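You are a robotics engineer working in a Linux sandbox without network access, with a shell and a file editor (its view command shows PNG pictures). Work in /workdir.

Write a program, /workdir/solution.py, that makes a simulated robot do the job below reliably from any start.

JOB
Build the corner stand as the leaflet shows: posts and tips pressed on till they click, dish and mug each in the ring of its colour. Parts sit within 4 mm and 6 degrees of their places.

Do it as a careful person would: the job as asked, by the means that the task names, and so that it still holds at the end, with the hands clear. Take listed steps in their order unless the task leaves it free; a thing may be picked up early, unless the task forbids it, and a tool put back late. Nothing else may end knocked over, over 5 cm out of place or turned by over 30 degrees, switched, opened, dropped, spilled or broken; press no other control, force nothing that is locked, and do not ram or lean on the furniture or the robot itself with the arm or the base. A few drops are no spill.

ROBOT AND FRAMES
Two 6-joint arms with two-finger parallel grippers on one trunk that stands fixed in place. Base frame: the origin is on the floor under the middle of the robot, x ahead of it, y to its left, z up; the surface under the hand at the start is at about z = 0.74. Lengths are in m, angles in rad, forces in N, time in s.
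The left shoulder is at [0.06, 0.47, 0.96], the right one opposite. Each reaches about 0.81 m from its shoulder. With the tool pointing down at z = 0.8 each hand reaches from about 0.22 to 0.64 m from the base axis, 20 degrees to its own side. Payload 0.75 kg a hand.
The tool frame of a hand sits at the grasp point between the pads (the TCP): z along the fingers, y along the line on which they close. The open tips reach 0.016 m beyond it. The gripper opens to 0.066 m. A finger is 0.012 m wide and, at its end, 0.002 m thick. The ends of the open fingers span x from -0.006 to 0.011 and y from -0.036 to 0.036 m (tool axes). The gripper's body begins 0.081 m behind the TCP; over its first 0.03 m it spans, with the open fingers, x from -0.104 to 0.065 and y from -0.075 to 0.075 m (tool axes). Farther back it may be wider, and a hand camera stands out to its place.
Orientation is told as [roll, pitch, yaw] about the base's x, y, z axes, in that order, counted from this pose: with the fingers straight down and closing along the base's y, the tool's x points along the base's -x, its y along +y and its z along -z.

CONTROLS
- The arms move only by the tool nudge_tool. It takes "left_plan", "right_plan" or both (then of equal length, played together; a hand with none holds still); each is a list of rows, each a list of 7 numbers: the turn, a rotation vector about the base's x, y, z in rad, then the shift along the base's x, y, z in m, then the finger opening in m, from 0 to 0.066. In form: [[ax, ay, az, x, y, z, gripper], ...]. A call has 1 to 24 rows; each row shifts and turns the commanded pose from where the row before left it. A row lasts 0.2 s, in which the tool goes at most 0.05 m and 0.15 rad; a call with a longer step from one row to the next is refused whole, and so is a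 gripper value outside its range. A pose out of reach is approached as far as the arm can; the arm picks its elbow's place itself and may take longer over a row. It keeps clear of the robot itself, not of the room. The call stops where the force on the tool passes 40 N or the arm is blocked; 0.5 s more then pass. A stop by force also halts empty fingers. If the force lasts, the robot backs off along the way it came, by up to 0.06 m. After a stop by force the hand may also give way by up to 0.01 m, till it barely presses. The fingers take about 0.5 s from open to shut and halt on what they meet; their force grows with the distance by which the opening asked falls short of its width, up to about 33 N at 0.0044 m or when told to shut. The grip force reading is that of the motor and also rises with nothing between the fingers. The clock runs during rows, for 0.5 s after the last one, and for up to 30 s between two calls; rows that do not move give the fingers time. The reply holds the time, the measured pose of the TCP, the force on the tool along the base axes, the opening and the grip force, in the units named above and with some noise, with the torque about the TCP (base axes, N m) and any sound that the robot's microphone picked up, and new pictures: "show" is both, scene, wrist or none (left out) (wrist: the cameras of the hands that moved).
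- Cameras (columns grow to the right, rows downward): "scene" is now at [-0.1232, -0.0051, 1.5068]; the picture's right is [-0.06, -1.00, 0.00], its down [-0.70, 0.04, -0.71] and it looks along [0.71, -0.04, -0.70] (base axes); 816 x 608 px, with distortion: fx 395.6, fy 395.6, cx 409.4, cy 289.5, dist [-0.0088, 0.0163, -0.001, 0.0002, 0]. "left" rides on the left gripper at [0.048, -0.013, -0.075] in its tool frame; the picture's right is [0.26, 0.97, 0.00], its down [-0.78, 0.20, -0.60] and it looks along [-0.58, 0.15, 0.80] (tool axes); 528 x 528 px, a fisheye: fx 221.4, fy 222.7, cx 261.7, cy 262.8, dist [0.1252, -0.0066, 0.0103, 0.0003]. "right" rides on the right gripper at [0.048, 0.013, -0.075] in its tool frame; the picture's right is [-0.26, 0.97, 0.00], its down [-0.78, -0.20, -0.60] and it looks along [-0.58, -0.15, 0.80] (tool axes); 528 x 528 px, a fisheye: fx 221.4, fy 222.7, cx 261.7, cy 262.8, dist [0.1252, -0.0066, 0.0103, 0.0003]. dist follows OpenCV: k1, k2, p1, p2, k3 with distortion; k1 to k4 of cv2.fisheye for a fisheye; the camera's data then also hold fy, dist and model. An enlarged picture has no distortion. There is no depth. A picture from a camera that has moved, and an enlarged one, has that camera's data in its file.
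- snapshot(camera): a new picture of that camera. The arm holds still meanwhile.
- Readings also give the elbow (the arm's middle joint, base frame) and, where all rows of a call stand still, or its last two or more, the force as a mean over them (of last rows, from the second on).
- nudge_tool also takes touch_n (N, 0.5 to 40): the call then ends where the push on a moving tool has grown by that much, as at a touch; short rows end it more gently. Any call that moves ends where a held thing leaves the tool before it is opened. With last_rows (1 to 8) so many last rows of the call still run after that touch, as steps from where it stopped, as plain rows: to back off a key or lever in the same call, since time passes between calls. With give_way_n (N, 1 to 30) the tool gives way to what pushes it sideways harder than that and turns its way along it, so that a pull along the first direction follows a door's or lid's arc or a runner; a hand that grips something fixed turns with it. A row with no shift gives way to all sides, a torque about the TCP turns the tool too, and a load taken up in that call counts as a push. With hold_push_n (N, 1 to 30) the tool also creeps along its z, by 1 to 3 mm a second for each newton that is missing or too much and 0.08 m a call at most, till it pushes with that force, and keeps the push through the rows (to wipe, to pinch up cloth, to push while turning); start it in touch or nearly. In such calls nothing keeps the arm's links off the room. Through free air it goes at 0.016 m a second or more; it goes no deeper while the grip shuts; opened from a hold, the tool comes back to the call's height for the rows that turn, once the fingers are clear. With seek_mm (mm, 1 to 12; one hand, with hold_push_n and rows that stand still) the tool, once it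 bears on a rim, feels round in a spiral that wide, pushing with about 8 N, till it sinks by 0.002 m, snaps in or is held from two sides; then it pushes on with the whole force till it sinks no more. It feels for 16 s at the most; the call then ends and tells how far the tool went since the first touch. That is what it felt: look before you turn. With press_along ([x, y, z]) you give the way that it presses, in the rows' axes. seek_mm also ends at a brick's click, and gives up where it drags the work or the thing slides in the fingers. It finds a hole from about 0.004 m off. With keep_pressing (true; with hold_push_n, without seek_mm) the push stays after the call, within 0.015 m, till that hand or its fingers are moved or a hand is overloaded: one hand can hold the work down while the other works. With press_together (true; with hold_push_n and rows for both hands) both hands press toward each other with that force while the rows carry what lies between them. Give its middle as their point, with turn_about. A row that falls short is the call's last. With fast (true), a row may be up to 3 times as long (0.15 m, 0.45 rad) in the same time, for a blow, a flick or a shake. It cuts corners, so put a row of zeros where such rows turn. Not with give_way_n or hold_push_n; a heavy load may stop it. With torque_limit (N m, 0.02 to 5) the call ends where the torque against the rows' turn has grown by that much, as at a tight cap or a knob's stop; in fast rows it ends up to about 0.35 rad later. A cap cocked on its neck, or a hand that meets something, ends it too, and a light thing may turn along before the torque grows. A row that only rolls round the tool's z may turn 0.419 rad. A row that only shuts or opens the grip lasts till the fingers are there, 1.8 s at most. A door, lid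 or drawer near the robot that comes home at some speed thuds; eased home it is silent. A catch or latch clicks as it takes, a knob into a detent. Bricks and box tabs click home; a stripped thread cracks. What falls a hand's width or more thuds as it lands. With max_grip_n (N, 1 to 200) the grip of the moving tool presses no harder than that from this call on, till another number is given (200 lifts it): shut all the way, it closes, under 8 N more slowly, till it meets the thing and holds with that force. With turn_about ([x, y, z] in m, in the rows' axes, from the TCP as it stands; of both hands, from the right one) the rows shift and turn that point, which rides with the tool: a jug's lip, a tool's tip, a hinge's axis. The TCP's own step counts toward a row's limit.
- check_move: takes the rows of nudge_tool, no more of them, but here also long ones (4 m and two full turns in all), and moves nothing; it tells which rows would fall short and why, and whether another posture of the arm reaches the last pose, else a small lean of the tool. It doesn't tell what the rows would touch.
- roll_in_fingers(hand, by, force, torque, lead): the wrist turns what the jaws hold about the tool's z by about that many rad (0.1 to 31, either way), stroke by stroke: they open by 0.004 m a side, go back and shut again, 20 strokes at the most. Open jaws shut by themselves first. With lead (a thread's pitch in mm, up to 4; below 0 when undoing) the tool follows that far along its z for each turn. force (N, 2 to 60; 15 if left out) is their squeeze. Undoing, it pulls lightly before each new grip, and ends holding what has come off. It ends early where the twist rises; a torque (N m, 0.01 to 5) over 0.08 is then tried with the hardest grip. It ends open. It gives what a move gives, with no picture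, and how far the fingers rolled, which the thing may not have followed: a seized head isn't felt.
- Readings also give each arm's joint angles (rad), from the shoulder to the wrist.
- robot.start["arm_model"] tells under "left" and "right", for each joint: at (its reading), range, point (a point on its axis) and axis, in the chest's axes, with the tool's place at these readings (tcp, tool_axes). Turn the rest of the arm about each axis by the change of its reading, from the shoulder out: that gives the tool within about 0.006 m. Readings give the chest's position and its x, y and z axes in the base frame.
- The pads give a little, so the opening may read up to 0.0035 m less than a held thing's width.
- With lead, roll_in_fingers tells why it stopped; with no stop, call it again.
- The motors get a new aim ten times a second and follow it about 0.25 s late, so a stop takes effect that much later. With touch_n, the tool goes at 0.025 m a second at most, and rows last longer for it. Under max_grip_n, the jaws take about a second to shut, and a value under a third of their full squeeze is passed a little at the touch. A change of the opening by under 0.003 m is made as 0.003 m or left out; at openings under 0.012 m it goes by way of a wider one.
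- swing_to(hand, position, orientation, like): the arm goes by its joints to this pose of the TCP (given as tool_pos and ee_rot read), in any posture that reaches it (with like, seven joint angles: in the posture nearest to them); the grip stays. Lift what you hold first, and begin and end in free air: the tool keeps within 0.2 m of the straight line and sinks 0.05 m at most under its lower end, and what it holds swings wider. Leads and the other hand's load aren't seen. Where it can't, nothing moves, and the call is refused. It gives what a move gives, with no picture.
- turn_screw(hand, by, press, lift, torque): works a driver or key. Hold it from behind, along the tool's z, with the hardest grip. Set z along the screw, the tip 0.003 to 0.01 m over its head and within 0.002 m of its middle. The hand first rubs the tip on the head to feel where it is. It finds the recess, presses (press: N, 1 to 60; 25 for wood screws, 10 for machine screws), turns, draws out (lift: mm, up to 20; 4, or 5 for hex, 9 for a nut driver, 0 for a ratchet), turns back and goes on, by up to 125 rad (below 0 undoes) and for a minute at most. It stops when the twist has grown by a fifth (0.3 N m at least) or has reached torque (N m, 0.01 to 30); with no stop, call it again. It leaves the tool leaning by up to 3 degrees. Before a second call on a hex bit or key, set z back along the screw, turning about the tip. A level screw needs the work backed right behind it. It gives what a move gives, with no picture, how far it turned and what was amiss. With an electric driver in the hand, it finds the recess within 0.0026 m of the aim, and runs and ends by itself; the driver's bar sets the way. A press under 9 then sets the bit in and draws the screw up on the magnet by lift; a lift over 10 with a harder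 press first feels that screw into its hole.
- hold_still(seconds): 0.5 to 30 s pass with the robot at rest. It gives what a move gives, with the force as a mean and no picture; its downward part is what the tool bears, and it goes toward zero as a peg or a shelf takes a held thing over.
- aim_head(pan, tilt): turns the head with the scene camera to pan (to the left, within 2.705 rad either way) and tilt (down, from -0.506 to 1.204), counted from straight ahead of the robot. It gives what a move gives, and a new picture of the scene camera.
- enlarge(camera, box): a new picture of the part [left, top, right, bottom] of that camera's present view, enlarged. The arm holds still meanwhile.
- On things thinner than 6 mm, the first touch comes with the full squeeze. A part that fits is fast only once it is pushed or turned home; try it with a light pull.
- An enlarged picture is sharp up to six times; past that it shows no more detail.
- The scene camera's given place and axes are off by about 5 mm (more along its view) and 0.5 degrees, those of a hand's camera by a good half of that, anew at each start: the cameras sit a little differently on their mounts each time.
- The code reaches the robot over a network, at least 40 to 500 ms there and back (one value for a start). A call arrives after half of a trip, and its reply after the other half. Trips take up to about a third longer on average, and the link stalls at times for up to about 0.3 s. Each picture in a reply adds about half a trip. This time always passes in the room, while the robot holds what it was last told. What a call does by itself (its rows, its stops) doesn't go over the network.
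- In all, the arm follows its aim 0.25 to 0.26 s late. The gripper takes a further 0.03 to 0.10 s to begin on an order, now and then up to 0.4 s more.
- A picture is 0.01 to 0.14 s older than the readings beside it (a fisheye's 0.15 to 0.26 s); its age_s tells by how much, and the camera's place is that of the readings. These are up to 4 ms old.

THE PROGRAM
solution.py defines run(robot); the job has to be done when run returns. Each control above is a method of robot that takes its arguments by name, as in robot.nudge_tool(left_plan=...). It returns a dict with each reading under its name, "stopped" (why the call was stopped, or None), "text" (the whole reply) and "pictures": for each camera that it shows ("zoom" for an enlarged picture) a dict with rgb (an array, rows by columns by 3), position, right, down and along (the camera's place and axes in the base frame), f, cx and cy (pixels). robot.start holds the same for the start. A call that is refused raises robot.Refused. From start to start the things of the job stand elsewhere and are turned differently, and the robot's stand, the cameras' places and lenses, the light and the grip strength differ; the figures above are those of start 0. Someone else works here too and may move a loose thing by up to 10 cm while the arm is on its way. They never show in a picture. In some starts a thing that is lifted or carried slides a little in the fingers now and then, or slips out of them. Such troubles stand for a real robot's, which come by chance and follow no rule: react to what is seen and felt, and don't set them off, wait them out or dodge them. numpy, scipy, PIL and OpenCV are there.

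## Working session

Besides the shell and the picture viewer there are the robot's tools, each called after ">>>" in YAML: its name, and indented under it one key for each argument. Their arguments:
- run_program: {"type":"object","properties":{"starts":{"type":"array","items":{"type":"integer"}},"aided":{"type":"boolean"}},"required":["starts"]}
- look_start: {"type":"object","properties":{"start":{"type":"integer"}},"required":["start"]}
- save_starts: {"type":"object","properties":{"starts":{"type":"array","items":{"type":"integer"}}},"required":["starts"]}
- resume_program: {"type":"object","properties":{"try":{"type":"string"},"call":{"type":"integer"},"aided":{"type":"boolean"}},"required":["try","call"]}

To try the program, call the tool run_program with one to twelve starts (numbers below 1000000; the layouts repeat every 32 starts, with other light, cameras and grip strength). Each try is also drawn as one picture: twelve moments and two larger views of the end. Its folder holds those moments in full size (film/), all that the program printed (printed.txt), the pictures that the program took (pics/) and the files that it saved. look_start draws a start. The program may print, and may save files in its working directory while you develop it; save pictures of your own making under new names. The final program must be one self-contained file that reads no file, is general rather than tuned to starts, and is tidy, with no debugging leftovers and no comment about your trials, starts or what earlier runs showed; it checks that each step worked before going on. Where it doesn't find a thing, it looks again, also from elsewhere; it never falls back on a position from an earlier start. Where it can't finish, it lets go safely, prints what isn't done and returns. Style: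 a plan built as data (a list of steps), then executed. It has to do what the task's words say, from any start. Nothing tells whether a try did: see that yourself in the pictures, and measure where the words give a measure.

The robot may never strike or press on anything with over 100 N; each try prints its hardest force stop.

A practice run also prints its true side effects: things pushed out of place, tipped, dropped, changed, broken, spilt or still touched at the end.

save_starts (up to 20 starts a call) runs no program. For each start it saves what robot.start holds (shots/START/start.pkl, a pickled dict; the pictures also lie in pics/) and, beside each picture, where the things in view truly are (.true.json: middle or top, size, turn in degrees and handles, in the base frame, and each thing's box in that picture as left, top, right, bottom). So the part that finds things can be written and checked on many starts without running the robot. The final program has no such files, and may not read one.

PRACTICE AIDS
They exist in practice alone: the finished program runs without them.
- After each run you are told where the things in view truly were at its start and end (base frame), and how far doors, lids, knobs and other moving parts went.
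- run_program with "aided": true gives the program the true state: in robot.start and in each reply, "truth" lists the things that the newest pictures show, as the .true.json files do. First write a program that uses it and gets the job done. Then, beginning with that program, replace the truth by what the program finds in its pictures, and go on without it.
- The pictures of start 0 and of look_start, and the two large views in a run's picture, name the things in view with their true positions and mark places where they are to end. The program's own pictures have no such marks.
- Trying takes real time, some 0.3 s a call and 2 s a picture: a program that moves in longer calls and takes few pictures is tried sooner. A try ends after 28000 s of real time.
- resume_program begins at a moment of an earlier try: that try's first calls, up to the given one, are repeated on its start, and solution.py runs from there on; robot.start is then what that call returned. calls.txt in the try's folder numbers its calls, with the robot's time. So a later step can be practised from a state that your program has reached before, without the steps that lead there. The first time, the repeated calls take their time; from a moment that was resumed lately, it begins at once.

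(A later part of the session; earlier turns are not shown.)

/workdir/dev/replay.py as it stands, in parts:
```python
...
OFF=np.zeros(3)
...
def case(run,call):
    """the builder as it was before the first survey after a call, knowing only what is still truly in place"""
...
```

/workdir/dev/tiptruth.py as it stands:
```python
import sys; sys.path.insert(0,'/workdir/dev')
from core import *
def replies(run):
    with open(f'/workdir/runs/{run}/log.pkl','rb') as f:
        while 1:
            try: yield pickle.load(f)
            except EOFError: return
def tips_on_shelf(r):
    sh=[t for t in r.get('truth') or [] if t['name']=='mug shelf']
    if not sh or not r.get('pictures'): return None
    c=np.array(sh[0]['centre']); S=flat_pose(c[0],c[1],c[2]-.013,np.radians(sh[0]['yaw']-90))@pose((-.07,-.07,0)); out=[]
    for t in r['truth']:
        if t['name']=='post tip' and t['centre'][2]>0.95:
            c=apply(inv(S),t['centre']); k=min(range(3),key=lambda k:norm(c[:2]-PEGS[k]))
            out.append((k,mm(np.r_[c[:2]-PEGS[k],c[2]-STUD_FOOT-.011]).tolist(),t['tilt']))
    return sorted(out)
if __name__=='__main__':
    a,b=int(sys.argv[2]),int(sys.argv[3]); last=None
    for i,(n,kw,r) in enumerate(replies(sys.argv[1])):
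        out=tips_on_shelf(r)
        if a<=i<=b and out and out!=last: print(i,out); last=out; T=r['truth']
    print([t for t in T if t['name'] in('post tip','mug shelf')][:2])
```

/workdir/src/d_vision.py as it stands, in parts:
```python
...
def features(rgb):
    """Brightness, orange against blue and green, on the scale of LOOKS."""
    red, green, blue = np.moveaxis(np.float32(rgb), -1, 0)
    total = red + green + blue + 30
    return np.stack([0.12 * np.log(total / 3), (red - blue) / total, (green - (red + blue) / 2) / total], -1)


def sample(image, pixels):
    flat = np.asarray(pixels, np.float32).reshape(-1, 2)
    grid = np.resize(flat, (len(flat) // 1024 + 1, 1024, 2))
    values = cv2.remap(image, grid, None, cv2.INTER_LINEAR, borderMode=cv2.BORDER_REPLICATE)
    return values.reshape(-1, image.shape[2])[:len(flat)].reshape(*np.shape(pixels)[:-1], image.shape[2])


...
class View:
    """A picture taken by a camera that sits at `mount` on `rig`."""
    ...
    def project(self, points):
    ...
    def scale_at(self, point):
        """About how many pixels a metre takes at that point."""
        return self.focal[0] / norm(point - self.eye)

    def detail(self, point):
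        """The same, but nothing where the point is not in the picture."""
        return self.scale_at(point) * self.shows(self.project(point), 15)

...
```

```bash
cd /workdir; cat src/d_vision.py; cat dev/t62.py dev/replay.py
```

```text
# ----------------------------------------------------------------------------
# Pictures, and fitting the models' edges to them
# ----------------------------------------------------------------------------

GRADIENT_UNIT = 1e-4


def camera_pose(picture):
    u, _, v = np.linalg.svd(np.array([picture["right"], picture["down"], picture["along"]], float).T)
    return pose(picture["position"], u @ v)


def features(rgb):
    """Brightness, orange against blue and green, on the scale of LOOKS."""
    red, green, blue = np.moveaxis(np.float32(rgb), -1, 0)
    total = red + green + blue + 30
    return np.stack([0.12 * np.log(total / 3), (red - blue) / total, (green - (red + blue) / 2) / total], -1)


def sample(image, pixels):
    flat = np.asarray(pixels, np.float32).reshape(-1, 2)
    grid = np.resize(flat, (len(flat) // 1024 + 1, 1024, 2))
    values = cv2.remap(image, grid, None, cv2.INTER_LINEAR, borderMode=cv2.BORDER_REPLICATE)
    return values.reshape(-1, image.shape[2])[:len(flat)].reshape(*np.shape(pixels)[:-1], image.shape[2])


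class Rig:
    """What a camera rides on."""

    def __init__(self, frame):
        self.pose = frame


class View:
    """A picture taken by a camera that sits at `mount` on `rig`."""

    def __init__(self, picture, rig, mount=np.eye(4)):
        self.rig, self.mount = rig, mount
        self.focal = np.array([picture["f"], picture.get("fy", picture["f"])], float)
        self.middle = np.array([picture["cx"], picture["cy"]], float)
        self.model, self.dist = picture.get("model"), picture.get("dist")
        self.rgb = np.ascontiguousarray(picture["rgb"], np.uint8)
        self.size = np.array(self.rgb.shape[1::-1])
        self.gradients = {}

    @property
    def pose(self):
        return self.rig.pose @ self.mount

    @property
    def eye(self):
        return self.pose[:3, 3]

    def project(self, points):
        p = apply(inv(self.pose), points)
        if self.model == "fisheye":
            angle = np.arctan2(np.hypot(p[..., :1], p[..., 1:2]), p[..., 2:])
            xy = unit(p[..., :2]) * angle * np.polyval([*self.dist[::-1], 1], angle ** 2)
        else:
            xy = p[..., :2] / np.maximum(p[..., 2:], 1e-4)
            if self.model:
                k1, k2, p1, p2, k3 = self.dist
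                r2 = np.minimum((xy ** 2).sum(-1, keepdims=True), 4.0)
                xy = xy * (np.polyval([k3, k2, k1, 1], r2) + 2 * xy @ [[p2], [p1]]) + r2 * [p2, p1]
        return xy * self.focal + self.middle

    def rays(self, pixels):
        xy = (pixels - self.middle) / self.focal
        if self.model == "fisheye":
            angles = np.linspace(0, 1.7, 600)
            angle = np.interp(norm(xy, axis=1), angles * np.polyval([*self.dist[::-1], 1], angles ** 2), angles)
            local = np.c_[unit(xy) * np.sin(angle)[:, None], np.cos(angle)]
        else:
            if self.model:
                xy = cv2.undistortPoints(xy[:, None], np.eye(3), np.array(self.dist, float))[:, 0]
            local = unit(np.c_[xy, np.ones(len(xy))])
        return local @ self.pose[:3, :3].T

    def shows(self, pixels, border=4):
        inside = ((pixels > border) & (pixels < self.size - 1 - border)).all(-1)
        if self.model == "fisheye":
            inside &= norm(pixels - self.middle, axis=-1) < 275
        return inside

    def scale_at(self, point):
        """About how many pixels a metre takes at that point."""
        return self.focal[0] / norm(point - self.eye)

    def detail(self, point):
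        """The same, but nothing where the point is not in the picture."""
        return self.scale_at(point) * self.shows(self.project(point), 15)

    def gradient(self, blur):
        """The steps of the features along the rows and the columns, as high as they are at an edge.

        It takes little memory: it counts in whole GRADIENT_UNITs, and is the smaller the more it is blurred.
        """
        if blur not in self.gradients:
            down, right = np.gradient(cv2.GaussianBlur(features(self.rgb), (0, 0), blur), axis=(0, 1))
            steps = np.dstack([right, down]) * float(2.5 * np.hypot(blur, 1) / GRADIENT_UNIT)
            self.gradients[blur] = cv2.resize(steps, (self.size // int(blur)).tolist()).astype(np.int16)
        return self.gradients[blur]


class Edges:
    """The points of a thing's edges at which a view should show a change of colour."""

    def __init__(self, view, thing, things, spacing=5.0):
        self.view, self.thing = view, thing
        eye, scale = view.eye, view.scale_at(thing.centre)
        pieces = [piece for solid in thing.solids
                  for piece in solid.edges(apply(inv(thing.pose), eye), max(spacing / scale, 0.0006))]
        local, along = (np.vstack(part) for part in zip(*pieces))
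        points, along = apply(thing.pose, local), along @ thing.pose[:3, :3].T
        shown = view.shows(view.project(points)) & ((points - eye) @ view.pose[:3, Z] > 0.005)
        local, points, along = local[shown], points[shown], along[shown]
        across = unit(np.cross(points - eye, along))
        beside = points + np.multiply.outer([-2.5 / scale - 0.0003, -0.0003, 0.0003, 2.5 / scale + 0.0003], across)
        depth, material, owner = (a.reshape(4, -1) for a in cast(things, eye, unit(beside - eye).reshape(-1, 3)))
        lit = (material == MATERIAL["bamboo"]) & (thing.kind == "post" and thing.lies)
        changes = np.nan_to_num(np.diff(LOOK[np.where(lit, MATERIAL["lying bamboo"], material)], axis=0))
        change, (before, size, after) = changes[1], norm(changes, axis=2)
        front = np.argmin(depth[1:3], axis=0) + 1, np.arange(len(points))
        wooden = WOODEN[material].all(0)
        keep = ((owner[front] == things.index(thing)) & (abs(depth[front] - norm(points - eye, axis=1)) < 0.008)
                & (size > 0.05) & (np.maximum(before, after) < np.where(wooden, 0.6, 0.35) * size))
        for fickle, foils in FICKLE.items():
            keep &= (material != MATERIAL[fickle]).all(0) | np.isin(material, [MATERIAL[foil] for foil in foils]).any(0)
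        self.local, self.change, self.wooden = local[keep], change[keep], wooden[keep]
        self.outward = -np.diff((owner[1:3, keep] == things.index(thing)).astype(int), axis=0)[0]
        self.pixels = self.targets = view.project(points[keep])
        self.normals = unit(view.project(points[keep] + 1e-4 * along[keep]) - self.pixels)[:, ::-1] * [1, -1]
        side = view.project(points[keep] + 1e-4 * across[keep]) - self.pixels
        self.normals *= np.sign((side * self.normals).sum(1, keepdims=True))
        self.found = np.zeros(len(self.local), bool)

    def __len__(self):
        return len(self.local)

    def strength(self, steps, some=slice(None)):
        """The share of the expected change that is in these steps; between two kinds of wood any change counts."""
        change = np.float32(self.change[some])
        expected = (steps * (change / (change ** 2).sum(1, keepdims=True))).sum(-1)
        return np.where(self.wooden[some], np.hypot(2 * steps[..., 0], steps[..., 1]) / 0.13, expected)

    def search(self, reach):
        """Looks up to `reach` pixels across each edge for the change of colour."""
        offsets = np.arange(-reach - 4, reach + 4.1, 0.5)[:, None]
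        line, along = self.pixels + offsets[..., None] * self.normals, self.normals[:, ::-1] * [1, -1]
        strip = np.mean([sample(self.view.rgb, line + k * along) for k in (-1.5, 0, 1.5)], axis=0)
        step = self.strength(8 * gaussian_filter1d(features(strip), 2.0, axis=0, order=1))
        peak = (step >= np.roll(step, 1, 0)) & (step > np.roll(step, -1, 0)) & (abs(offsets) <= reach)
        merit = np.where(peak, np.minimum(step, 1.2) * np.exp(-(offsets / (1.3 * reach)) ** 2), 0)
        best, points = merit.argmax(0), np.arange(len(self))
        self.found = (merit[best, points] > 0) & (step[best, points] > 0.17)
        # The features tell which edge it is, but lean toward its dark side: the plain colours tell where it lies.
        slope = norm(gaussian_filter1d(strip, 1.5, axis=0, order=1), axis=-1)
        best = np.where(abs(offsets - offsets[best, 0]) <= 1.5, slope, 0).argmax(0).clip(1, len(offsets) - 2)
        before, top, after = (slope[best + k, points] for k in (-1, 0, 1))
        bend = np.minimum(before - 2 * top + after, -1e-9)
        offset = offsets[best, 0] + 0.25 * np.clip((before - after) / bend, -1, 1)
        self.targets = self.pixels + np.where(self.found, offset, 0)[:, None] * self.normals

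    def errors(self):
        return ((self.targets - self.view.project(apply(self.thing.pose, self.local))) * self.normals).sum(1)

    def contrast(self, gradient, pixels, some=slice(None)):
        """For each set of places of the points: how well the edges show there, 1 at best."""
        steps = sample(gradient, (pixels + 0.5) * (gradient.shape[1::-1] / self.view.size) - 0.5)
        x, y = np.float32(GRADIENT_UNIT * self.normals[some]).T[..., None]
        across = self.strength(x * steps[..., :3] + y * steps[..., 3:], some)
        along = self.strength(y * steps[..., :3] - x * steps[..., 3:], some)
        return np.clip(2.5 * (across - abs(along)), -0.3, 1).mean(-1)

    def motion(self, body):
        """How the points move in the picture with a twist of a body."""
        sign = self.thing.moves_with(body) - (body is self.view.rig)
        if not sign:
            return np.zeros((len(self), 2, 6))
        points = apply(self.thing.pose, self.local)
        here = self.view.project(points)
        shift = np.stack([self.view.project(points + 1e-5 * axis) - here for axis in np.eye(3)], -1) / 1e-5
        return sign * np.concatenate([shift, np.cross((points - body.pose[:3, 3])[:, None], shift)], -1)

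    def slopes(self, free):
        """How the errors fall with a twist of each free body."""
        return np.hstack([np.einsum("ij,ijk->ik", self.normals, self.motion(body)) for body in free])


def all_edges(views, things, subjects):
    return [edges for view in views for thing in subjects if len(edges := Edges(view, thing, things))]


def likeness(views, things, subjects):
    """How well the subjects' edges show in the pictures (1 at best), and how many points of them are in sight."""
    edges = all_edges(views, things, subjects)
    count = sum(map(len, edges))
    return sum(len(e) * e.contrast(e.view.gradient(1), e.pixels) for e in edges) / (count + 3), count


def move_body(body, twist, things):
    """Twists a body, and with it what it holds."""
    before = body.pose
    body.pose = twisted(before, twist)
    for thing in things:
        if thing is not body and thing.moves_with(body):
            thing.pose = body.pose @ inv(before) @ thing.pose


def hunt(views, things, subjects, body, covariance, effort=1.0):
    """Tries many likely twists of a body, and applies the one that lays the edges best on the pictures."""
    edges = all_edges(views, things, subjects)
    if not edges:
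        return
    some = slice(None, None, sum(map(len, edges)) // 200 + 1)
    root = np.linalg.cholesky(covariance)
    motions = [e.motion(body)[some] @ root for e in edges]
    shares = np.array([len(m) for m in motions]) / sum(map(len, motions))
    random, best = np.random.default_rng(0), np.zeros((1, 6))
    for width, count in zip((1.3, 0.45, 0.2, 0.1), (effort * np.array([4000, 2000, 1000, 1000])).astype(int)):
        tries = np.vstack([best, np.resize(best, (count, 6)) + width * random.standard_normal((count, 6))])
        score = -0.004 * (tries ** 2).sum(1)
        for e, motion, share in zip(edges, motions, shares):
            blur = 2 ** int(np.log2(np.clip(width * np.median(norm(motion, axis=(1, 2))) / 2.5, 1, 8)))
            for batch in np.array_split(np.arange(len(tries)), len(tries) // 1000 + 1):
                pixels = e.pixels[some] + np.tensordot(tries[batch], motion, (1, 2))
                score[batch] += share * e.contrast(e.view.gradient(blur), pixels, some)
        best = tries[np.argsort(-score)[:25]]
    move_body(body, root @ best[0], things)


def fit(views, things, subjects, priors, reaches=(8, 5, 3), starts=None):
    """Moves the bodies in `priors` (body: covariance) till the subjects' edges lie on the pictures.

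    `starts` has the poses from which some priors count. Returns the covariance of each body.
    """
    free = list(priors)
    firmness = block_diag(*[inv(priors[body]) for body in free])
    moved = np.concatenate([twist_between((starts or {}).get(body, body.pose), body.pose) for body in free])
    for reach in reaches:
        edges = all_edges(views, things, subjects)
        for e in edges:
            e.search(reach)
        slopes = [e.slopes(free) for e in edges]
        for width in (0.6 * reach, 0.35 * reach, 0.25 * reach):
            normal, pull = firmness.copy(), -firmness @ moved
            for e, slope in zip(edges, slopes):
                noise = np.hypot(1.0, 0.00025 * e.view.scale_at(e.thing.centre))
                errors = e.errors()
                weight = e.found / (1 + (errors / width) ** 2) ** 2 / noise ** 2
                # A whole outline may show a little too wide or too narrow: that tells nothing of the distance.
                swell = weight * e.outward
                weighted = slope.T * weight - np.outer(slope.T @ swell, swell) / (swell @ e.outward + 2 / noise ** 2)
                normal += weighted @ slope
                pull += weighted @ errors
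            step = np.linalg.solve(normal, pull)
            moved = moved + step
            for body, twist in zip(free, step.reshape(-1, 6)):
                move_body(body, twist, things)
    covariance = inv(normal)
    return {body: covariance[6 * k:6 * k + 6, 6 * k:6 * k + 6] for k, body in enumerate(free)}


def keep_best(bodies, attempt, choices):
    """Makes an attempt with each choice, from the same poses; the bodies stay as the best-scored one has left them."""
    def put(frames):
        for body, frame in zip(bodies, frames):
            body.pose = frame

    starts, results = [body.pose for body in bodies], []
    for choice in choices:
        put(starts)
        results.append((attempt(choice), [body.pose for body in bodies]))
    LOG("tries", np.round([result[0] for result in results], 2))
    put(max(results, key=lambda result: result[0])[1])


def scan(view, things, floors, kind, attitudes, within):
    """Scores and poses at which one more thing, resting on one of the floors, would fit the picture."""
    grid = np.mgrid[0:view.size[1]:3, 0:view.size[0]:3][::-1]
    pixels = grid.reshape(2, -1).T
    rays = view.rays(pixels)
    depth, material, _ = cast(floors, view.eye, rays)
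    spots = view.eye + rays * np.minimum(depth, 9)[:, None]
    explained = np.isfinite(cast([thing for thing in things if thing not in floors], view.eye, rays)[0])
    explained = cv2.dilate(explained.reshape(grid.shape[1:]).astype(np.float32), np.ones((3, 3)))
    gradient = view.gradient(1.5 if kind in ROUND else 2.5)
    gradient = gradient * (1 - cv2.resize(explained, gradient.shape[1::-1]))[..., None]
    usable = np.flatnonzero(view.shows(pixels) & within(spots))
    patches = np.c_[pixels // (0.25 * view.focal), material][usable]
    guesses = []
    for patch in np.unique(patches, axis=0):
        places = spots[usable[(patches == patch).all(1)]]
        middle, floor = places.mean(0), "table or tray" if kind == "base" else list(LOOKS)[int(patch[2])]
        backdrop = Thing("floor", pose(middle), [box((-2, 2), (-2, 2), (-0.02, 0), floor)])
        for attitude in attitudes:
            thing = Thing(kind, pose(middle) @ attitude)
            edges = Edges(view, thing, [thing, backdrop], 3.0)
            if len(edges) < 10:
                continue
            points, shifts = apply(thing.pose, edges.local), places - middle
            for count, keep in ((14, len(shifts) // 30 + 10), (60, 25)):
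                some = slice(None, None, max(1, len(points) // count))
                scores = edges.contrast(gradient, view.project(points[some] + shifts[:, None]), some)
                order = np.argsort(-scores)[:keep]
                shifts, scores = shifts[order], scores[order]
            guesses += zip(scores, pose(shifts) @ thing.pose)
    return guesses


def appearance(views, points):
    """The features at some points, each from the view that shows it largest."""
    looks = np.full((len(points), 3), np.nan)
    for view in sorted(views, key=lambda view: view.focal[0]):
        pixels = view.project(points)
        shown = view.shows(pixels)
        looks[shown] = features(sample(cv2.GaussianBlur(view.rgb, (0, 0), view.focal[0] / 800), pixels[shown]))
    return looks


def patch_round(view, things, thing):
    """For the pixels round a thing: their features, the material expected there, and whether that is the thing's."""
    pixels = view.project(thing.centre) + thing.size * view.scale_at(thing.centre) * DISC
    pixels = pixels[view.shows(pixels)]
    if not len(pixels):
        return np.zeros((0, 3)), np.zeros(0, int), np.zeros(0, bool)
    _, material, owner = cast(things, view.eye, view.rays(pixels))
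    return features(sample(view.rgb, pixels)), material, owner == things.index(thing)


def colouring(view, things, thing):
    """How well a view shows a thing's colours; the base must not show a shelf's ring, and a tray is dark."""
    shown, material, own = patch_round(view, things, thing)
    if not own.any():
        return 1.0
    bright, orange, green = shown[own].T
    if thing.kind == "base":
        return max(0, 1 - 20 * np.mean((orange < -0.07) | (green > 0.06)))
    if thing.kind == "tray":
        return np.clip(4 * np.mean(bright < np.percentile(shown[:, 0], 75) - 0.045) - 0.5, 0, 1)
    hues = LOOK[material[own], 1:]
    coloured = norm(hues, axis=1) > 0.2
    right = coloured & ((shown[own, 1:] * hues).sum(1) > (0.2 if thing.kind in FLAT else 0.35) * (hues ** 2).sum(1))
    return min(1, 1.3 * (right.sum() + 1) / (coloured.sum() + 1))


def is_end_for_end(views, things, post):
    """Whether a post's ferrule is at its other end: steel is brighter or less orange than what shows round the stud."""
    def paleness(view, frame):
        trial = Thing("post", frame)
        shown, material, own = patch_round(view, [trial, *[thing for thing in things if thing is not post]], trial)
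        return shown[own & (material == MATERIAL["steel"])] @ (1, -1, 0)

    ways = [(paleness(view, post.pose), paleness(view, post.pose @ END_FOR_END)) for view in views]
    LOG("ends", [(len(a), len(b), round(a.mean() - b.mean(), 3)) for a, b in ways if min(len(a), len(b)) > 20])
    return sum(this.mean() - other.mean() for this, other in ways if min(len(this), len(other)) > 20) < 0
from replay import *
def one(run,call,verbose=False):
    b,fake,early,b0=case(run,call); sc=b.scene; fake.known=list(sc.things); t0=time.process_time()
    sc.earlier=([View(p,sc.head) for p in early.pics[:5]],[Thing(t.kind,t.pose) for t in b0.scene.of_kind(*PARTS,'leaflet')])
    sc.doubted=[]; b.hands.get_clear=lambda:None
    print('==',run,call,{k:sc.missing(k) for k in STOCK if sc.missing(k)})
    def LOG(tag,*a):
        if tag=='found' and (verbose or a[1]>.3): print('  ',tag,a[0],'%.2f'%a[1],a[2].centre.round(3),np.round(a[4][:6],2))
        elif tag in('ends','at','follow'): print('  ',tag,*a)
    core.LOG=LOG
    b.take_stock(); report(sc,fake); print('   %.0f s'%(time.process_time()-t0),flush=True)
    return b,fake
if __name__=='__main__':
    for a in sys.argv[1:]:
        if ':' in a: one('048_start'+a.split(':')[0] if '_' not in a else a.split(':')[0],int(a.split(':')[1]),len(sys.argv)==2)
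"""offline replay of a head survey from a run's recorded pictures"""
import sys,re,time; sys.path.insert(0,'/workdir/dev')
import core
from tiptruth import *
NAMES={'marble stand base':'base','bamboo post':'post','post tip':'tip','round soap dish':'dish','tooth mug':'mug'}
OFF=np.zeros(3)
def pic(r):
    p=dict(list(r['pictures'].values())[0]); p['rgb']=cv2.imdecode(p['rgb'],1); return p
class Fake:
    Refused=KeyError
    def __init__(s,R,first):
        s.start=dict(R[0][2]); s.start['pictures']={k:{**v,'rgb':cv2.imdecode(v['rgb'],1)} for k,v in s.start['pictures'].items()}
        s.pics=[pic(R[first][2])]; s.truth=R[first][2].get('truth'); i=first+1; s.calls=0
        while i<len(R) and R[i][0]=='enlarge' and R[i][1]['camera']=='scene': s.pics.append(pic(R[i][2])); i+=1
        s.end=i; s.views=[View(p,Rig(np.eye(4))) for p in s.pics]
    def snapshot(s,camera): return {'pictures':{'scene':s.pics[0]}}
    def enlarge(s,camera,box):
        s.calls+=1
        a,b=s.views[0].rays(np.array([box[:2],box[2:]],float)); a,b=a[:2]/a[2],b[:2]/b[2]
        f=816/(b[0]-a[0]); h=int(round((b[1]-a[1])*f)); p={**{k:s.pics[0][k] for k in('position','right','down','along')},'f':f,'cx':-a[0]*f,'cy':-a[1]*f,'rgb':np.zeros((h,816,3),np.uint8)}
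        for q in s.pics[1:]:
            if abs(q['f']/f-1)<.02 and abs(q['cx']-p['cx'])<25 and abs(q['cy']-p['cy'])<25: return {'pictures':{'zoom':q}}
        v=View(p,Rig(np.eye(4))); rays=v.rays(np.mgrid[0:h,0:816][::-1].reshape(2,-1).T.astype(float)); out=p['rgb'].reshape(-1,3)
        for w in sorted(s.views,key=lambda w:w.focal[0]):
            px=w.project(rays); ok=w.shows(px,0)
            if ok.any(): out[ok]=sample(w.rgb,px[ok])
        return {'pictures':{'zoom':p}}
def survey_calls(R): return [i for i in range(len(R)-1) if R[i][0]=='snapshot' and R[i][1]['camera']=='scene' and R[i+1][0]=='enlarge']
def states(run): return sorted(int(re.search(r'state(\d+)',f).group(1)) for f in glob.glob(f'/workdir/runs/{run}/state*.pk'))
def nearest(truth,t):
    c=[u for u in truth if NAMES.get(u['name'],u['name'])==t.kind]
    if not c: return None,None
    mid=apply(t.pose,{'base':(.07,.07,.016),'soap shelf':(.07,.07,.0145),'mug shelf':(.07,.07,.013),'dish':(0,0,.0115),'mug':(0,0,.037)}.get(t.kind,t.middle))
    mid=mid-OFF; u=min(c,key=lambda u:norm(u['centre']-mid)); return mid-u['centre'],u
def case(run,call):
    """the builder as it was before the first survey after a call, knowing only what is still truly in place"""
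    R=list(replies(run)); S=survey_calls(R); first=next(i for i in S if i>call); fake=Fake(R,first)
    after=next(c for c in states(run) if c>=fake.end-1); b=load_state(run,after); old=load_state(run,max(c for c in states(run) if c<call))
    sc=b.scene; sc.robot=fake
    for a in b.arms: a.robot=fake
    OFF[:]=0; OFF[:]=nearest(fake.truth,sc.of_kind('base')[0])[0]
    for t in sc.loose(*PARTS):
        if t.kind=='base': continue
        e,u=nearest(fake.truth,t)
        if (e is not None and norm(e)>.01) or not any(o.kind==t.kind and norm(o.centre-t.centre)<.006 for o in old.scene.things): sc.things.remove(t)
    early=Fake(R,max(i for i in S if i<40)); b0=load_state(run,states(run)[1])
    return b,fake,early,b0
def report(sc,fake):
    for t in sc.of_kind(*PARTS):
        e,u=nearest(fake.truth,t)
        if t not in fake.known and (t.lies or t.is_tipped or t.holder or e is None or norm(e)>.005 or 1): print('   NEW',t.kind,t.centre.round(3),'axis',t.pose[:3,2].round(2),'holder',t.holder and t.holder.kind,'err',None if e is None else mm(e),u and (u['tilt'],u['yaw']))
    print('   missing',{k:sc.missing(k) for k in STOCK if sc.missing(k)})
```

```bash
cd /workdir; cat src/c_shapes.py; sed -n 1,60p src/b_solids.py
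```

```text
# ----------------------------------------------------------------------------
# The things of the job. A thing's origin lies in its underside: on the axis of
# a round one, and at the square corner of the base and the shelves.
# ----------------------------------------------------------------------------

TABLE_TOP = 0.74
SLAB_TOP, POST_RISE, FERRULE, SHELF_FLOOR, STUD_FOOT, WALL = 0.020, 0.085, 0.0123, 0.014, 0.017, 0.003
PEGS = [(0.014, 0.014), (0.014, 0.1235), (0.1235, 0.014)]
RING = (0.064, 0.064)


def quadrant(inset):
    """The outline of the base and the shelves, moved inward by inset."""
    points = np.vstack([(0, 0), 0.1403 * about(Z, np.linspace(0, np.pi / 2, 13))[:, :2, X]])
    after = unit(np.roll(points, -1, 0) - points)[:, ::-1] * [-1, 1]
    before = np.roll(after, 1, 0)
    return points + inset * (after + before) / (1 + (after * before).sum(1, keepdims=True))


def oblong(inset):
    """The outline of a tray, moved inward by inset."""
    corners = np.array([(1, 1), (-1, 1), (-1, -1), (1, -1)]) * (0.159, 0.083)
    angles = np.add.outer(np.arange(4), (0, 0.5, 1)).ravel() * np.pi / 2
    return np.repeat(corners, 3, 0) + (0.012 - inset) * about(Z, angles)[:, :2, X]


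def slab(material, outline, sections, hollow=None):
    """A block through an outline at several (inset, height)."""
    loops = [level(outline(inset), z)[np.r_[0:len(outline(0)), 0]] for inset, z in sections]
    return Block(np.vstack(loops), material, loops, hollow)


def turned(material, profile, centre=(0.0, 0.0)):
    return Lathe([(r, z, material) for r, z in profile], centre)


def cup(colour, outer, inner, height):
    return Lathe([(0, 0.002, None), (outer, 0.002, colour), (outer, height, colour), (inner, height, colour),
                  (inner, 0.005, f"{colour} inside"), (0, 0.005, f"{colour} inside")])


def shelf(colour, outer, inner, stud_radius, stud_top):
    hollow = slab("white", quadrant, [(WALL, SHELF_FLOOR), (WALL, 0.07)])
    ring = [(outer, SHELF_FLOOR), (outer, 0.0193), (inner, 0.0193), (inner, SHELF_FLOOR)]
    stud = [(0, 0), (0.01, 0), (0.01, STUD_FOOT), (stud_radius, STUD_FOOT), (stud_radius, stud_top), (0, stud_top)]
    return [slab("white", quadrant, [(0, 0.0105), (0, 0.0257)], hollow), turned(colour, ring, RING),
            *[turned("white", stud, peg) for peg in PEGS]]


SHEET = np.array([(0.142, 0.21, 0.265), (0, 0.21, 0.003), (0, -0.21, 0.003), (0.142, -0.21, 0.265)])
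SHAPES = {
    "table": [box((-0.2, 0.6), (-0.65, 0.65), (-0.03, 0), "table")],  # from midway between the trays
    "tray": [slab("tray", oblong, [(0.006, 0), (0, 0.005), (0, 0.007), (0.0045, 0.011)],
                  hollow=slab("tray", oblong, [(0.007, 0.005), (0.007, 0.06)]))],
    "tray pin": [turned("tray", [(0.005, 0), (0.005, 0.009), (0, 0.009)])],
    "leaflet": [Block(np.vstack([SHEET, SHEET + (0.0002, 0, 0)]), "paper", [SHEET])],
    "base": [slab("marble", quadrant, [(0, 0.003), (0, 0.0194)]),
             *[turned("steel", [(0.005, 0.0194), (0.005, 0.032), (0, 0.032)], peg) for peg in PEGS]],
    "soap shelf": shelf("blue", 0.0334, 0.0302, 0.005, 0.029),
    "mug shelf": shelf("green", 0.0294, 0.0262, 0.004, 0.026),
    "post": [Lathe([(0, 0, None), (0.009, 0, "steel"), (0.009, FERRULE, "steel"), (0.009, POST_RISE, "bamboo"),
                    (0.004, POST_RISE, "end grain"), (0.004, 0.0925, "mirrored bamboo"),
                    (0.0025, 0.094, "steel"), (0, 0.094, "steel")])],
    "tip": [Lathe([(0, 0, None), (0.0045, 0, "hole"), (0.009, 0, "end grain"), (0.009, 0.007, "bamboo"),
                   (0.0099, 0.014, "bamboo"), (0.0079, 0.0194, "bamboo"), (0, 0.022, "end grain")])],
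    "dish": [cup("blue", 0.028, 0.025, 0.0232)],
    "mug": [cup("green", 0.0237, 0.0208, 0.0747)]}
STOCK = {"tray": 2, "leaflet": 1, "soap shelf": 1, "mug shelf": 1, "base": 1, "post": 6, "mug": 1, "dish": 1, "tip": 3}
ROUND = ("post", "tip", "dish", "mug")
FLAT = ("base", "soap shelf", "mug shelf")
PARTS = FLAT + ROUND
LYING_RADIUS = {"post": 0.009, "tip": 0.0095, "mug": 0.024}
END_FOR_END = pose((0, 0, FERRULE + POST_RISE)) @ about(X, np.pi)  # turns a post round and leaves its bamboo in place


def upright(kind, count):
    """Poses of a thing that stands with its middle over the origin, turned all round."""
    return all_round(count) @ pose(-Thing(kind, pose()).middle * (1, 1, 0))


def lying(kind, count):
    """Poses of a round thing that lies with its middle over the origin, turned all round."""
    return raised(all_round(count) @ about(Y, np.pi / 2) @ pose(-Thing(kind, pose()).middle), LYING_RADIUS[kind])


# ----------------------------------------------------------------------------
# The robot's own shape
# ----------------------------------------------------------------------------

# Sections through a finger in the tool's frame: its extent in x, its extent outward from the gap, and z.
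FINGER = [((-0.0015, 0.0082), (0.0005, 0.0023), 0.0155), ((-0.0138, 0.0156), (0.0037, 0.017), -0.02),
          ((-0.029, 0.029), (0.006, 0.028), -0.05), ((-0.029, 0.029), (0.007, 0.029), -0.08)]
FINGER_BACK = np.array([0.003, 0.006, 0.003])  # a point on the flat outer side of a shut finger
HAND_BULGE = np.array([(-0.115, 0, -0.147)])  # the corner of the hand that stands out farthest
WRIST_TO_TRUNK, BODY_FRONT = 0.195, 0.16  # the least distance of a wrist from the trunk's axis, and x of the bulge


def finger_sections(side, gap):
    return [np.array([(x, side * (gap / 2 + y), z) for x in xs for y in ys]) for xs, ys, z in FINGER]


def fingertips(gap, material):
    return [Block(np.vstack([end, root]), material, [np.array([root[3], end[3], end[2], end[0], root[0]])])
            for end, root, *_ in (finger_sections(side, gap) for side in (-1, 1))]


def hand_solids(side, gap):
    camera = -0.013 * side
    return [*fingertips(gap, "robot"),
            *[Block(np.vstack(finger_sections(finger, gap)[1:]), "robot") for finger in (-1, 1)],
            box((-0.02, 0.02), (-0.076, 0.076), (-0.108, -0.079), "robot"),
            box((-0.035, 0.035), (-0.038, 0.038), (-0.23, -0.09), "robot"),
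            box((-0.115, -0.035), (-0.024, 0.024), (-0.147, -0.098), "robot"),
            box((0.044, 0.064), (camera - 0.01, camera + 0.01), (-0.092, -0.072), "robot")]


def limb_solids(joints):
    return [Block(np.vstack([a + 0.028 * CUBE, b + 0.028 * CUBE]), "robot") for a, b in zip(joints, joints[1:])]


# ----------------------------------------------------------------------------
# Solids: they cast rays, give their edges and tell how near a point is
# ----------------------------------------------------------------------------

# How each material looks: brightness (steel has none of its own), orange against blue, green.
LOOKS = {
    "table": (0.62, 0.18, 0.03), "tray": (0.52, 0.0, 0.0), "marble": (0.63, 0.02, 0.0),
    "white": (0.65, 0.01, 0.0), "bamboo": (0.57, 0.32, 0.02), "end grain": (0.6, 0.25, 0.02),
    "steel": (np.nan, 0.02, 0.0), "mirrored bamboo": (0.51, 0.26, 0.02), "hole": (0.45, 0.0, 0.0),
    "blue": (0.58, -0.33, -0.02), "green": (0.55, 0.02, 0.26),
    "robot": (0.42, 0.0, 0.0), "finger": (0.45, 0.04, 0.0), "paper": (0.63, 0.04, 0.01), "room": (0.60, 0.04, 0.0),
    "table or tray": (0.57, 0.09, 0.015), "blue inside": (0.52, -0.34, -0.02), "green inside": (0.46, 0.02, 0.24),
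    "lying bamboo": (0.63, 0.24, 0.02)}
MATERIAL = {name: number for number, name in enumerate(LOOKS)}
LOOK = np.array(list(LOOKS.values()))
WOODEN = np.isin(list(LOOKS), ("table", "bamboo", "end grain", "lying bamboo"))
# Materials whose look varies, and the only ones against which their edges can be relied on.
FICKLE = {"robot": (), "room": ("blue", "green"), "steel": ("bamboo", "end grain", "mirrored bamboo")}


class Lathe:
    """A body of revolution about an upright axis; the profile lists (radius, height, material)."""

    def __init__(self, profile, centre=(0.0, 0.0)):
        self.centre = np.array([*centre, 0.0])
        self.r, self.z = np.array([p[:2] for p in profile], float).T
        self.materials = [MATERIAL[p[2]] for p in profile[1:]]

    def bands(self):
        return zip(self.r[:-1], self.z[:-1], self.r[1:], self.z[1:], self.materials)

    def corners(self):
        reach = self.r.max()
        return self.centre + list(itertools.product((-reach, reach), (-reach, reach),
                                                    (self.z.min(), self.z.max())))

    def cast(self, eye, rays):
        ex, ey, ez = eye - self.centre
        dx, dy, dz = rays.T
        depth, seen = np.full(len(rays), np.inf), np.zeros(len(rays), int)
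        for r0, z0, r1, z1, material in self.bands():
            with np.errstate(all="ignore"):
                if z0 == z1:
                    t = (z0 - ez) / dz
                    r = np.hypot(ex + t * dx, ey + t * dy)
                    hits = [(t, (r - r0) * (r - r1) <= 0)]
                else:
                    slope = (r1 - r0) / (z1 - z0)
                    r = r0 + slope * (ez - z0)
                    a = dx * dx + dy * dy - (slope * dz) ** 2
                    b = ex * dx + ey * dy - r * slope * dz
                    root = np.sqrt(b * b - a * (ex * ex + ey * ey - r * r))
                    hits = [(t, (ez + t * dz - z0) * (ez + t * dz - z1) <= 0)
                            for t in ((-b - root) / a, (-b + root) / a)]
                for t, within in hits:
                    nearer = within & (t > 0) & (t < depth)
                    depth[nearer], seen[nearer] = t[nearer], material
        return depth, seen
```

```bash
cd /workdir; sed -n 60,195p src/b_solids.py; cat dev/t61.py; cat dev/t21.py; cat dev/both.sh; cat dev/t8.py
```

```text
        return depth, seen

    def edges(self, eye, spacing):
        """Points and directions along the rings and along the outline as seen from eye."""
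        for r, z in set(zip(self.r, self.z)):
            if r > 0:
                angle = np.linspace(0, 2 * np.pi, max(12, int(2 * np.pi * r / spacing)), False)
                out = np.stack([np.cos(angle), np.sin(angle), 0 * angle], -1)
                yield self.centre + r * out + z * UP, np.cross(UP, out)
        ex, ey, ez = eye - self.centre
        for r0, z0, r1, z1, _ in self.bands():
            if z0 == z1:
                continue
            slope = (r1 - r0) / (z1 - z0)
            cosine = (r0 + slope * (ez - z0)) / max(np.hypot(ex, ey), 1e-9)
            count = round(np.hypot(r1 - r0, z1 - z0) / spacing)
            if abs(cosine) < 1 and count:
                share = ((np.arange(count) + 0.5) / count)[:, None]
                for side in (-1, 1):
                    angle = np.arctan2(ey, ex) + side * np.arccos(cosine)
                    out = np.array([np.cos(angle), np.sin(angle), 0.0])
                    a, b = r0 * out + z0 * UP, r1 * out + z1 * UP
                    yield self.centre + a + share * (b - a), np.tile(unit(b - a), (count, 1))


class Block:
    """The convex hull of some points; a hollow is a second block cut out of it from above."""

    def __init__(self, points, material, outlines=(), hollow=None):
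        self.points = np.array(points, float)
        self.planes = np.unique(ConvexHull(self.points).equations.round(7), axis=0)
        self.material, self.outlines, self.hollow = MATERIAL[material], outlines, hollow

    def corners(self):
        return self.points

    def crossing(self, eye, rays):
        """Where the rays enter and leave the hull."""
        height = self.planes[:, :3] @ eye + self.planes[:, 3]
        rate = rays @ self.planes[:, :3].T
        t = -height / np.where(rate == 0, 1e-12, rate)
        return np.where(rate < 0, t, -np.inf).max(1), np.where(rate >= 0, t, np.inf).min(1)

    def cast(self, eye, rays):
        enter, leave = self.crossing(eye, rays)
        if self.hollow:
            start, end = self.hollow.crossing(eye, rays)
            enter = np.where((start <= enter) & (enter < end), end, enter)
        return np.where((0 < enter) & (enter < leave), enter, np.inf), np.full(len(rays), self.material)

    def edges(self, eye, spacing):
        for line in self.outlines:
            for a, b in zip(line[:-1], line[1:]):
                count = max(1, round(norm(b - a) / spacing))
                share = ((np.arange(count) + 0.5) / count)[:, None]
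                yield a + share * (b - a), np.tile(unit(b - a), (count, 1))


def box(x, y, z, material):
    return Block(list(itertools.product(x, y, z)), material)


def level(outline, z):
    return np.c_[outline, np.full(len(outline), z)]


class Thing:
    """A rigid body with a pose; it moves with its holder: a hand, or the part that it has been put on."""

    def __init__(self, kind, frame, solids=None):
        self.kind, self.pose, self.holder = kind, frame, None
        self.fast = self.home = False  # whether it has clicked, and whether it is known to sit as it should
        self.reshape(solids or SHAPES[kind])

    def reshape(self, solids):
        self.solids = solids
        corners = np.vstack([solid.corners() for solid in solids])
        self.middle = (corners.min(0) + corners.max(0)) / 2
        self.size = norm(corners - self.middle, axis=1).max()

    @property
    def place(self):
        return self.pose[:3, 3]

    @property
    def centre(self):
        return apply(self.pose, self.middle)

    @property
    def in_hand(self):
        return self.holder is not None and self.holder.kind == "hand"

    @property
    def lies(self):
        return abs(self.pose[2, 2]) < 0.5

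    @property
    def is_tipped(self):
        """Whether it neither stands nor lies level."""
        return 0.02 < abs(self.pose[2, 2]) < np.cos(0.02)

    @property
    def corners(self):
        return apply(self.pose, np.vstack([solid.corners() for solid in self.solids]))

    @property
    def root(self):
        return self.holder.root if self.holder else self

    def moves_with(self, body):
        return body is self or (self.holder is not None and self.holder.moves_with(body))


def cast(things, eye, rays):
    """For each ray: how far it goes, the material it meets and the index of that thing."""
    depth = np.full(len(rays), np.inf)
    material, owner = np.full(len(rays), MATERIAL["room"]), np.full(len(rays), -1)
    for index, thing in enumerate(things):
        offset = thing.centre - eye
        near = np.flatnonzero(offset @ offset - np.maximum(rays @ offset, 0) ** 2 < thing.size ** 2)
        if not len(near):
            continue
        local_eye, local_rays = apply(inv(thing.pose), eye), rays[near] @ thing.pose[:3, :3]
        for solid in thing.solids:
            t, seen = solid.cast(local_eye, local_rays)
            nearer = t < depth[near]
            which = near[nearer]
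            depth[which], material[which], owner[which] = t[nearer], seen[nearer], index
    return depth, material, owner


def heights(things, spots, side=1):
    """For each spot on the table: how high the things over it reach, or with side -1 how low."""
    eye = np.array([0.5, 0.0, 1000.0 * side])
    rays = unit(level(spots, TABLE_TOP) - eye)
    return np.maximum(eye[Z] + rays[:, Z] * cast(things, eye, rays)[0], TABLE_TOP)
"""difference pictures between the first survey and a later one: t61.py RUN call [scale]"""
import sys; sys.path.insert(0,'/workdir/dev')
from tiptruth import *
R=list(replies(sys.argv[1])); c=int(sys.argv[2])
def survey_at(c):
    i=next(i for i in range(c,len(R)) if R[i][0]=='snapshot' and R[i][1]['camera']=='scene')
    out=[i]
    while R[out[-1]+1][0]=='enlarge' and len(out)<5: out.append(out[-1]+1)
    return out
def V(i):
    p=dict(list(R[i][2]['pictures'].values())[0]); p['rgb']=cv2.imdecode(p['rgb'],1); return View(p,Rig(camera_pose(p)))
first=[i for i in range(30) if R[i][0]=='snapshot' and R[i][1]['camera']=='scene']
a=survey_at(first[-1]); b=survey_at(c); print(a,b,[R[i][1].get('box') for i in a],[R[i][1].get('box') for i in b])
rows=[]
for i,j in list(zip(a,b))[1:]:
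    A,B=V(i),V(j); g=np.mgrid[0:B.size[1],0:B.size[0]][::-1].reshape(2,-1).T.astype(float)
    px=A.project(B.eye+B.rays(g)); W=sample(A.rgb,px).reshape(B.rgb.shape)
    fa,fb=(cv2.GaussianBlur(features(x),(0,0),1.2) for x in (W,B.rgb)); d=fb-fa
    D=np.clip(128+d*[2500,1500,1500],0,255).astype(np.uint8)
    rows.append(np.vstack([B.rgb,D])); print(B.rgb.shape,np.median(d,axis=(0,1)),np.median(abs(d),axis=(0,1)))
im=np.hstack(rows); s=1580/im.shape[1]; cv2.imwrite('/workdir/pics/t.png',cv2.resize(im,None,fx=s,fy=s,interpolation=cv2.INTER_AREA)[...,::-1])
# replay the first survey of a run offline: t21.py RUN [RUN..]; draws pics/t.png for the last
import sys,time; sys.path.insert(0,'/workdir/dev')
import core
from core import *
cv2.setNumThreads(1)
def replay(run,draw_it=False):
    L=[]
    with open(f'/workdir/runs/{run}/log.pkl','rb') as f:
        while len(L)<22:
            try: n,kw,r=pickle.load(f)
            except EOFError: break
            for v in r['pictures'].values(): v['rgb']=cv2.imdecode(v['rgb'],1)
            L.append((n,kw,r))
    class R: start=L[0][2]
    arms=[Arm(R,n) for n in('left','right')]
    ih=[i for i,l in enumerate(L) if l[0]=='aim_head'][0]
    for a in arms: a.read(L[ih][2])
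    sc=Scene(R,arms); sc.head.pose=camera_pose(L[ih][2]['pictures']['scene'])
    i0=[i for i,l in enumerate(L) if l[0]=='snapshot' and l[1]['camera']=='scene'][0]
    views=[View(L[i0][2]['pictures']['scene'],sc.head)]+[View(L[i][2]['pictures']['zoom'],sc.head) for i in range(i0+1,i0+5)]
    rest=[View(l[2]['pictures']['zoom'],sc.head) for l in L[i0+5:] if l[0]=='enlarge']
    sc.close_ups=lambda things: rest or views[1:]
    s=int(run.split('start')[1])%32
    tj=json.load(open(glob.glob(f'/workdir/shots/{s}/**/*scene*.true.json',recursive=True)[0]))
    truth=truth_things((L[i0][2].get('truth') or [])+(tj if isinstance(tj,list) else tj['things']))
    qs={}
    def LOG(tag,*a):
        if tag=='found': qs[a[2]]=a[1]
    core.LOG=LOG; t0=time.time()
    sc.search(views); sc.refine(views,CAMERA_DOUBT/25)
    for t in sc.of_kind('tray'): qs[t]=qs[t]+100*round(sc.sighting(views,t)[0]*100)
    out={}
    def err(t):
        d,u=min([(norm((u.centre-t.centre)[:2]),u) for u in truth if u.kind==t.kind]+[(9,t)],key=lambda a:a[0]); return (t.centre-u.centre)[:2]
    bias=np.median([err(t) for t in sc.of_kind('base','dish','mug','tip')],axis=0)
    for t in sc.of_kind(*STOCK):
        e=(err(t)-bias)*1e3*(t.kind!='tray'); out.setdefault(t.kind,[]).append('%.2f%s'%(qs[t],'(%.0f,%.0f)'%tuple(e) if norm(e)>(2.5 if t.kind!='leaflet' else 15) else ''))
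    print(run,'%.0fs'%(time.time()-t0),' | '.join(k[:4]+' '+' '.join(v) for k,v in out.items()),'MISSING '+str([k for k in STOCK if sc.missing(k)]) if any(map(sc.missing,STOCK)) else '',flush=True)
    if draw_it:
        E=all_edges(views,sc.bodies,sc.of_kind(*STOCK))
        for e in E: e.search(3)
        ims=[draw(v,E) for v in views]+[draw(views[0],[])]
        ims=[cv2.resize(im,(816,608)) for im in ims]
        cv2.imwrite('/workdir/pics/t.png',np.vstack([np.hstack(ims[:2]),np.hstack(ims[2:4]),np.hstack(ims[4:6])])[...,::-1])
    return sc,views,truth,bias
if __name__=='__main__':
    for run in sys.argv[1:]: replay(run,len(sys.argv)==2)
#!/bin/bash
# both.sh script a b c d ... : runs the script on the starts in two processes
export OMP_NUM_THREADS=1 OPENBLAS_NUM_THREADS=1
s=$1; shift; n=$(( ($#+1)/2 ))
python3 $s "${@:1:$n}" > /tmp/a.txt 2>&1 &
python3 $s "${@:$((n+1))}" > /tmp/b.txt 2>&1; wait; cat /tmp/a.txt /tmp/b.txt
import sys,time; sys.path.insert(0,'/workdir/dev')
import core
from core import *
out={}
for s in map(int,sys.argv[1:]):
    L=load(f'/workdir/runs/014_start{s}/log.pkl')
    class R: start=L[3][2]
    sc=Scene(R,[]); head=sc.head
    full=View(L[3][2]['pictures']['scene'],head); zooms=[View(L[i][2]['pictures']['zoom'],head) for i in(4,5)]
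    truth=truth_things(L[3][2]['truth']); log={}
    def LOG(tag,kind,q,t,ov,qs):
        if q<0.15: return
        d,u=min([(norm((u.centre-t.centre)[:2]),u) for u in truth if u.kind==kind]+[(9,None)],key=lambda a:a[0])
        ang=0 if u is None or kind=='tray' else (np.degrees(np.arccos(np.clip(u.pose[:3,2]@t.pose[:3,2],-1,1))) if kind in ROUND else np.degrees(norm(twist_between(u.pose,t.pose)[3:])))
        log.setdefault(kind,[]).append(('%s%.2f%s'%('' if d<0.02 or u is None else 'X',q,'' if ang<25 or d>0.035 else 'a'),ov))
    core.LOG=LOG
    t0=time.time(); sc.search([full]+zooms)
    print(s,'%.0fs'%(time.time()-t0),' | '.join(k+' '+' '.join([a for a,o in v if not o][:STOCK[k]+1]+['('+a+')' for a,o in v if o and a.endswith('a')][:1]) for k,v in log.items()),flush=True)
    pickle.dump((head.pose,[(t.kind,t.pose) for t in sc.things]),open(f'/workdir/dev/found{s}.pk','wb'))
```

```bash
cd /workdir; ls dev/t6*.py; cat > dev/t70.py <<'EOF'
from replay import *
ims=[]
for a in sys.argv[1:]:
    run,call='048_start'+a.split(':')[0],int(a.split(':')[1])
    b,fake,early,b0=case(run,call); sc=b.scene
    views=[View(p,sc.head) for p in fake.pics[:5]]; ev=[View(p,sc.head) for p in early.pics[:5]]
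    for u in fake.truth:
        if u['name']=='bamboo post' and abs(u['tilt']-90)<25:
            c=np.array(u['centre'])+OFF; v=max(views,key=lambda v:v.detail(c)); w=max(ev,key=lambda v:v.detail(c))
            print(a,np.round(c,3),u['tilt'],u['yaw'],v.scale_at(c))
            g=np.mgrid[-1:1:300j,-1:1:300j]*.075; pts=np.stack([c[0]-g[0],c[1]-g[1],np.full((300,300),c[2])],-1)
            A=sample(v.rgb,v.project(pts)); B=sample(w.rgb,w.project(pts))
            d=cv2.GaussianBlur(features(A)-features(B),(0,0),1.5); D=np.clip(128+d*[1500,600,1500],0,255).astype(np.uint8)
            ims.append(np.vstack([A,B,D]))
cv2.imwrite('/workdir/pics/t.png',np.hstack(ims)[...,::-1])
EOF
cd dev; time python3 t70.py 4011:431 4021:110 4014:116
```

```text
dev/t6.py
dev/t60.py
dev/t61.py
dev/t62.py
4011:431 [ 0.476 -0.156  0.754] 90 -51.0 1285.9882520358035
4011:431 [ 0.53  -0.187  0.754] 90 116.0 1235.89741989227
4021:110 [0.426 0.026 0.749] 90 44.0 1215.1458886076844
4014:116 [ 0.428 -0.067  0.749] 90 11.0 1165.4943903186224
real	0m0.777s
user	0m0.719s
sys	0m0.167s
```

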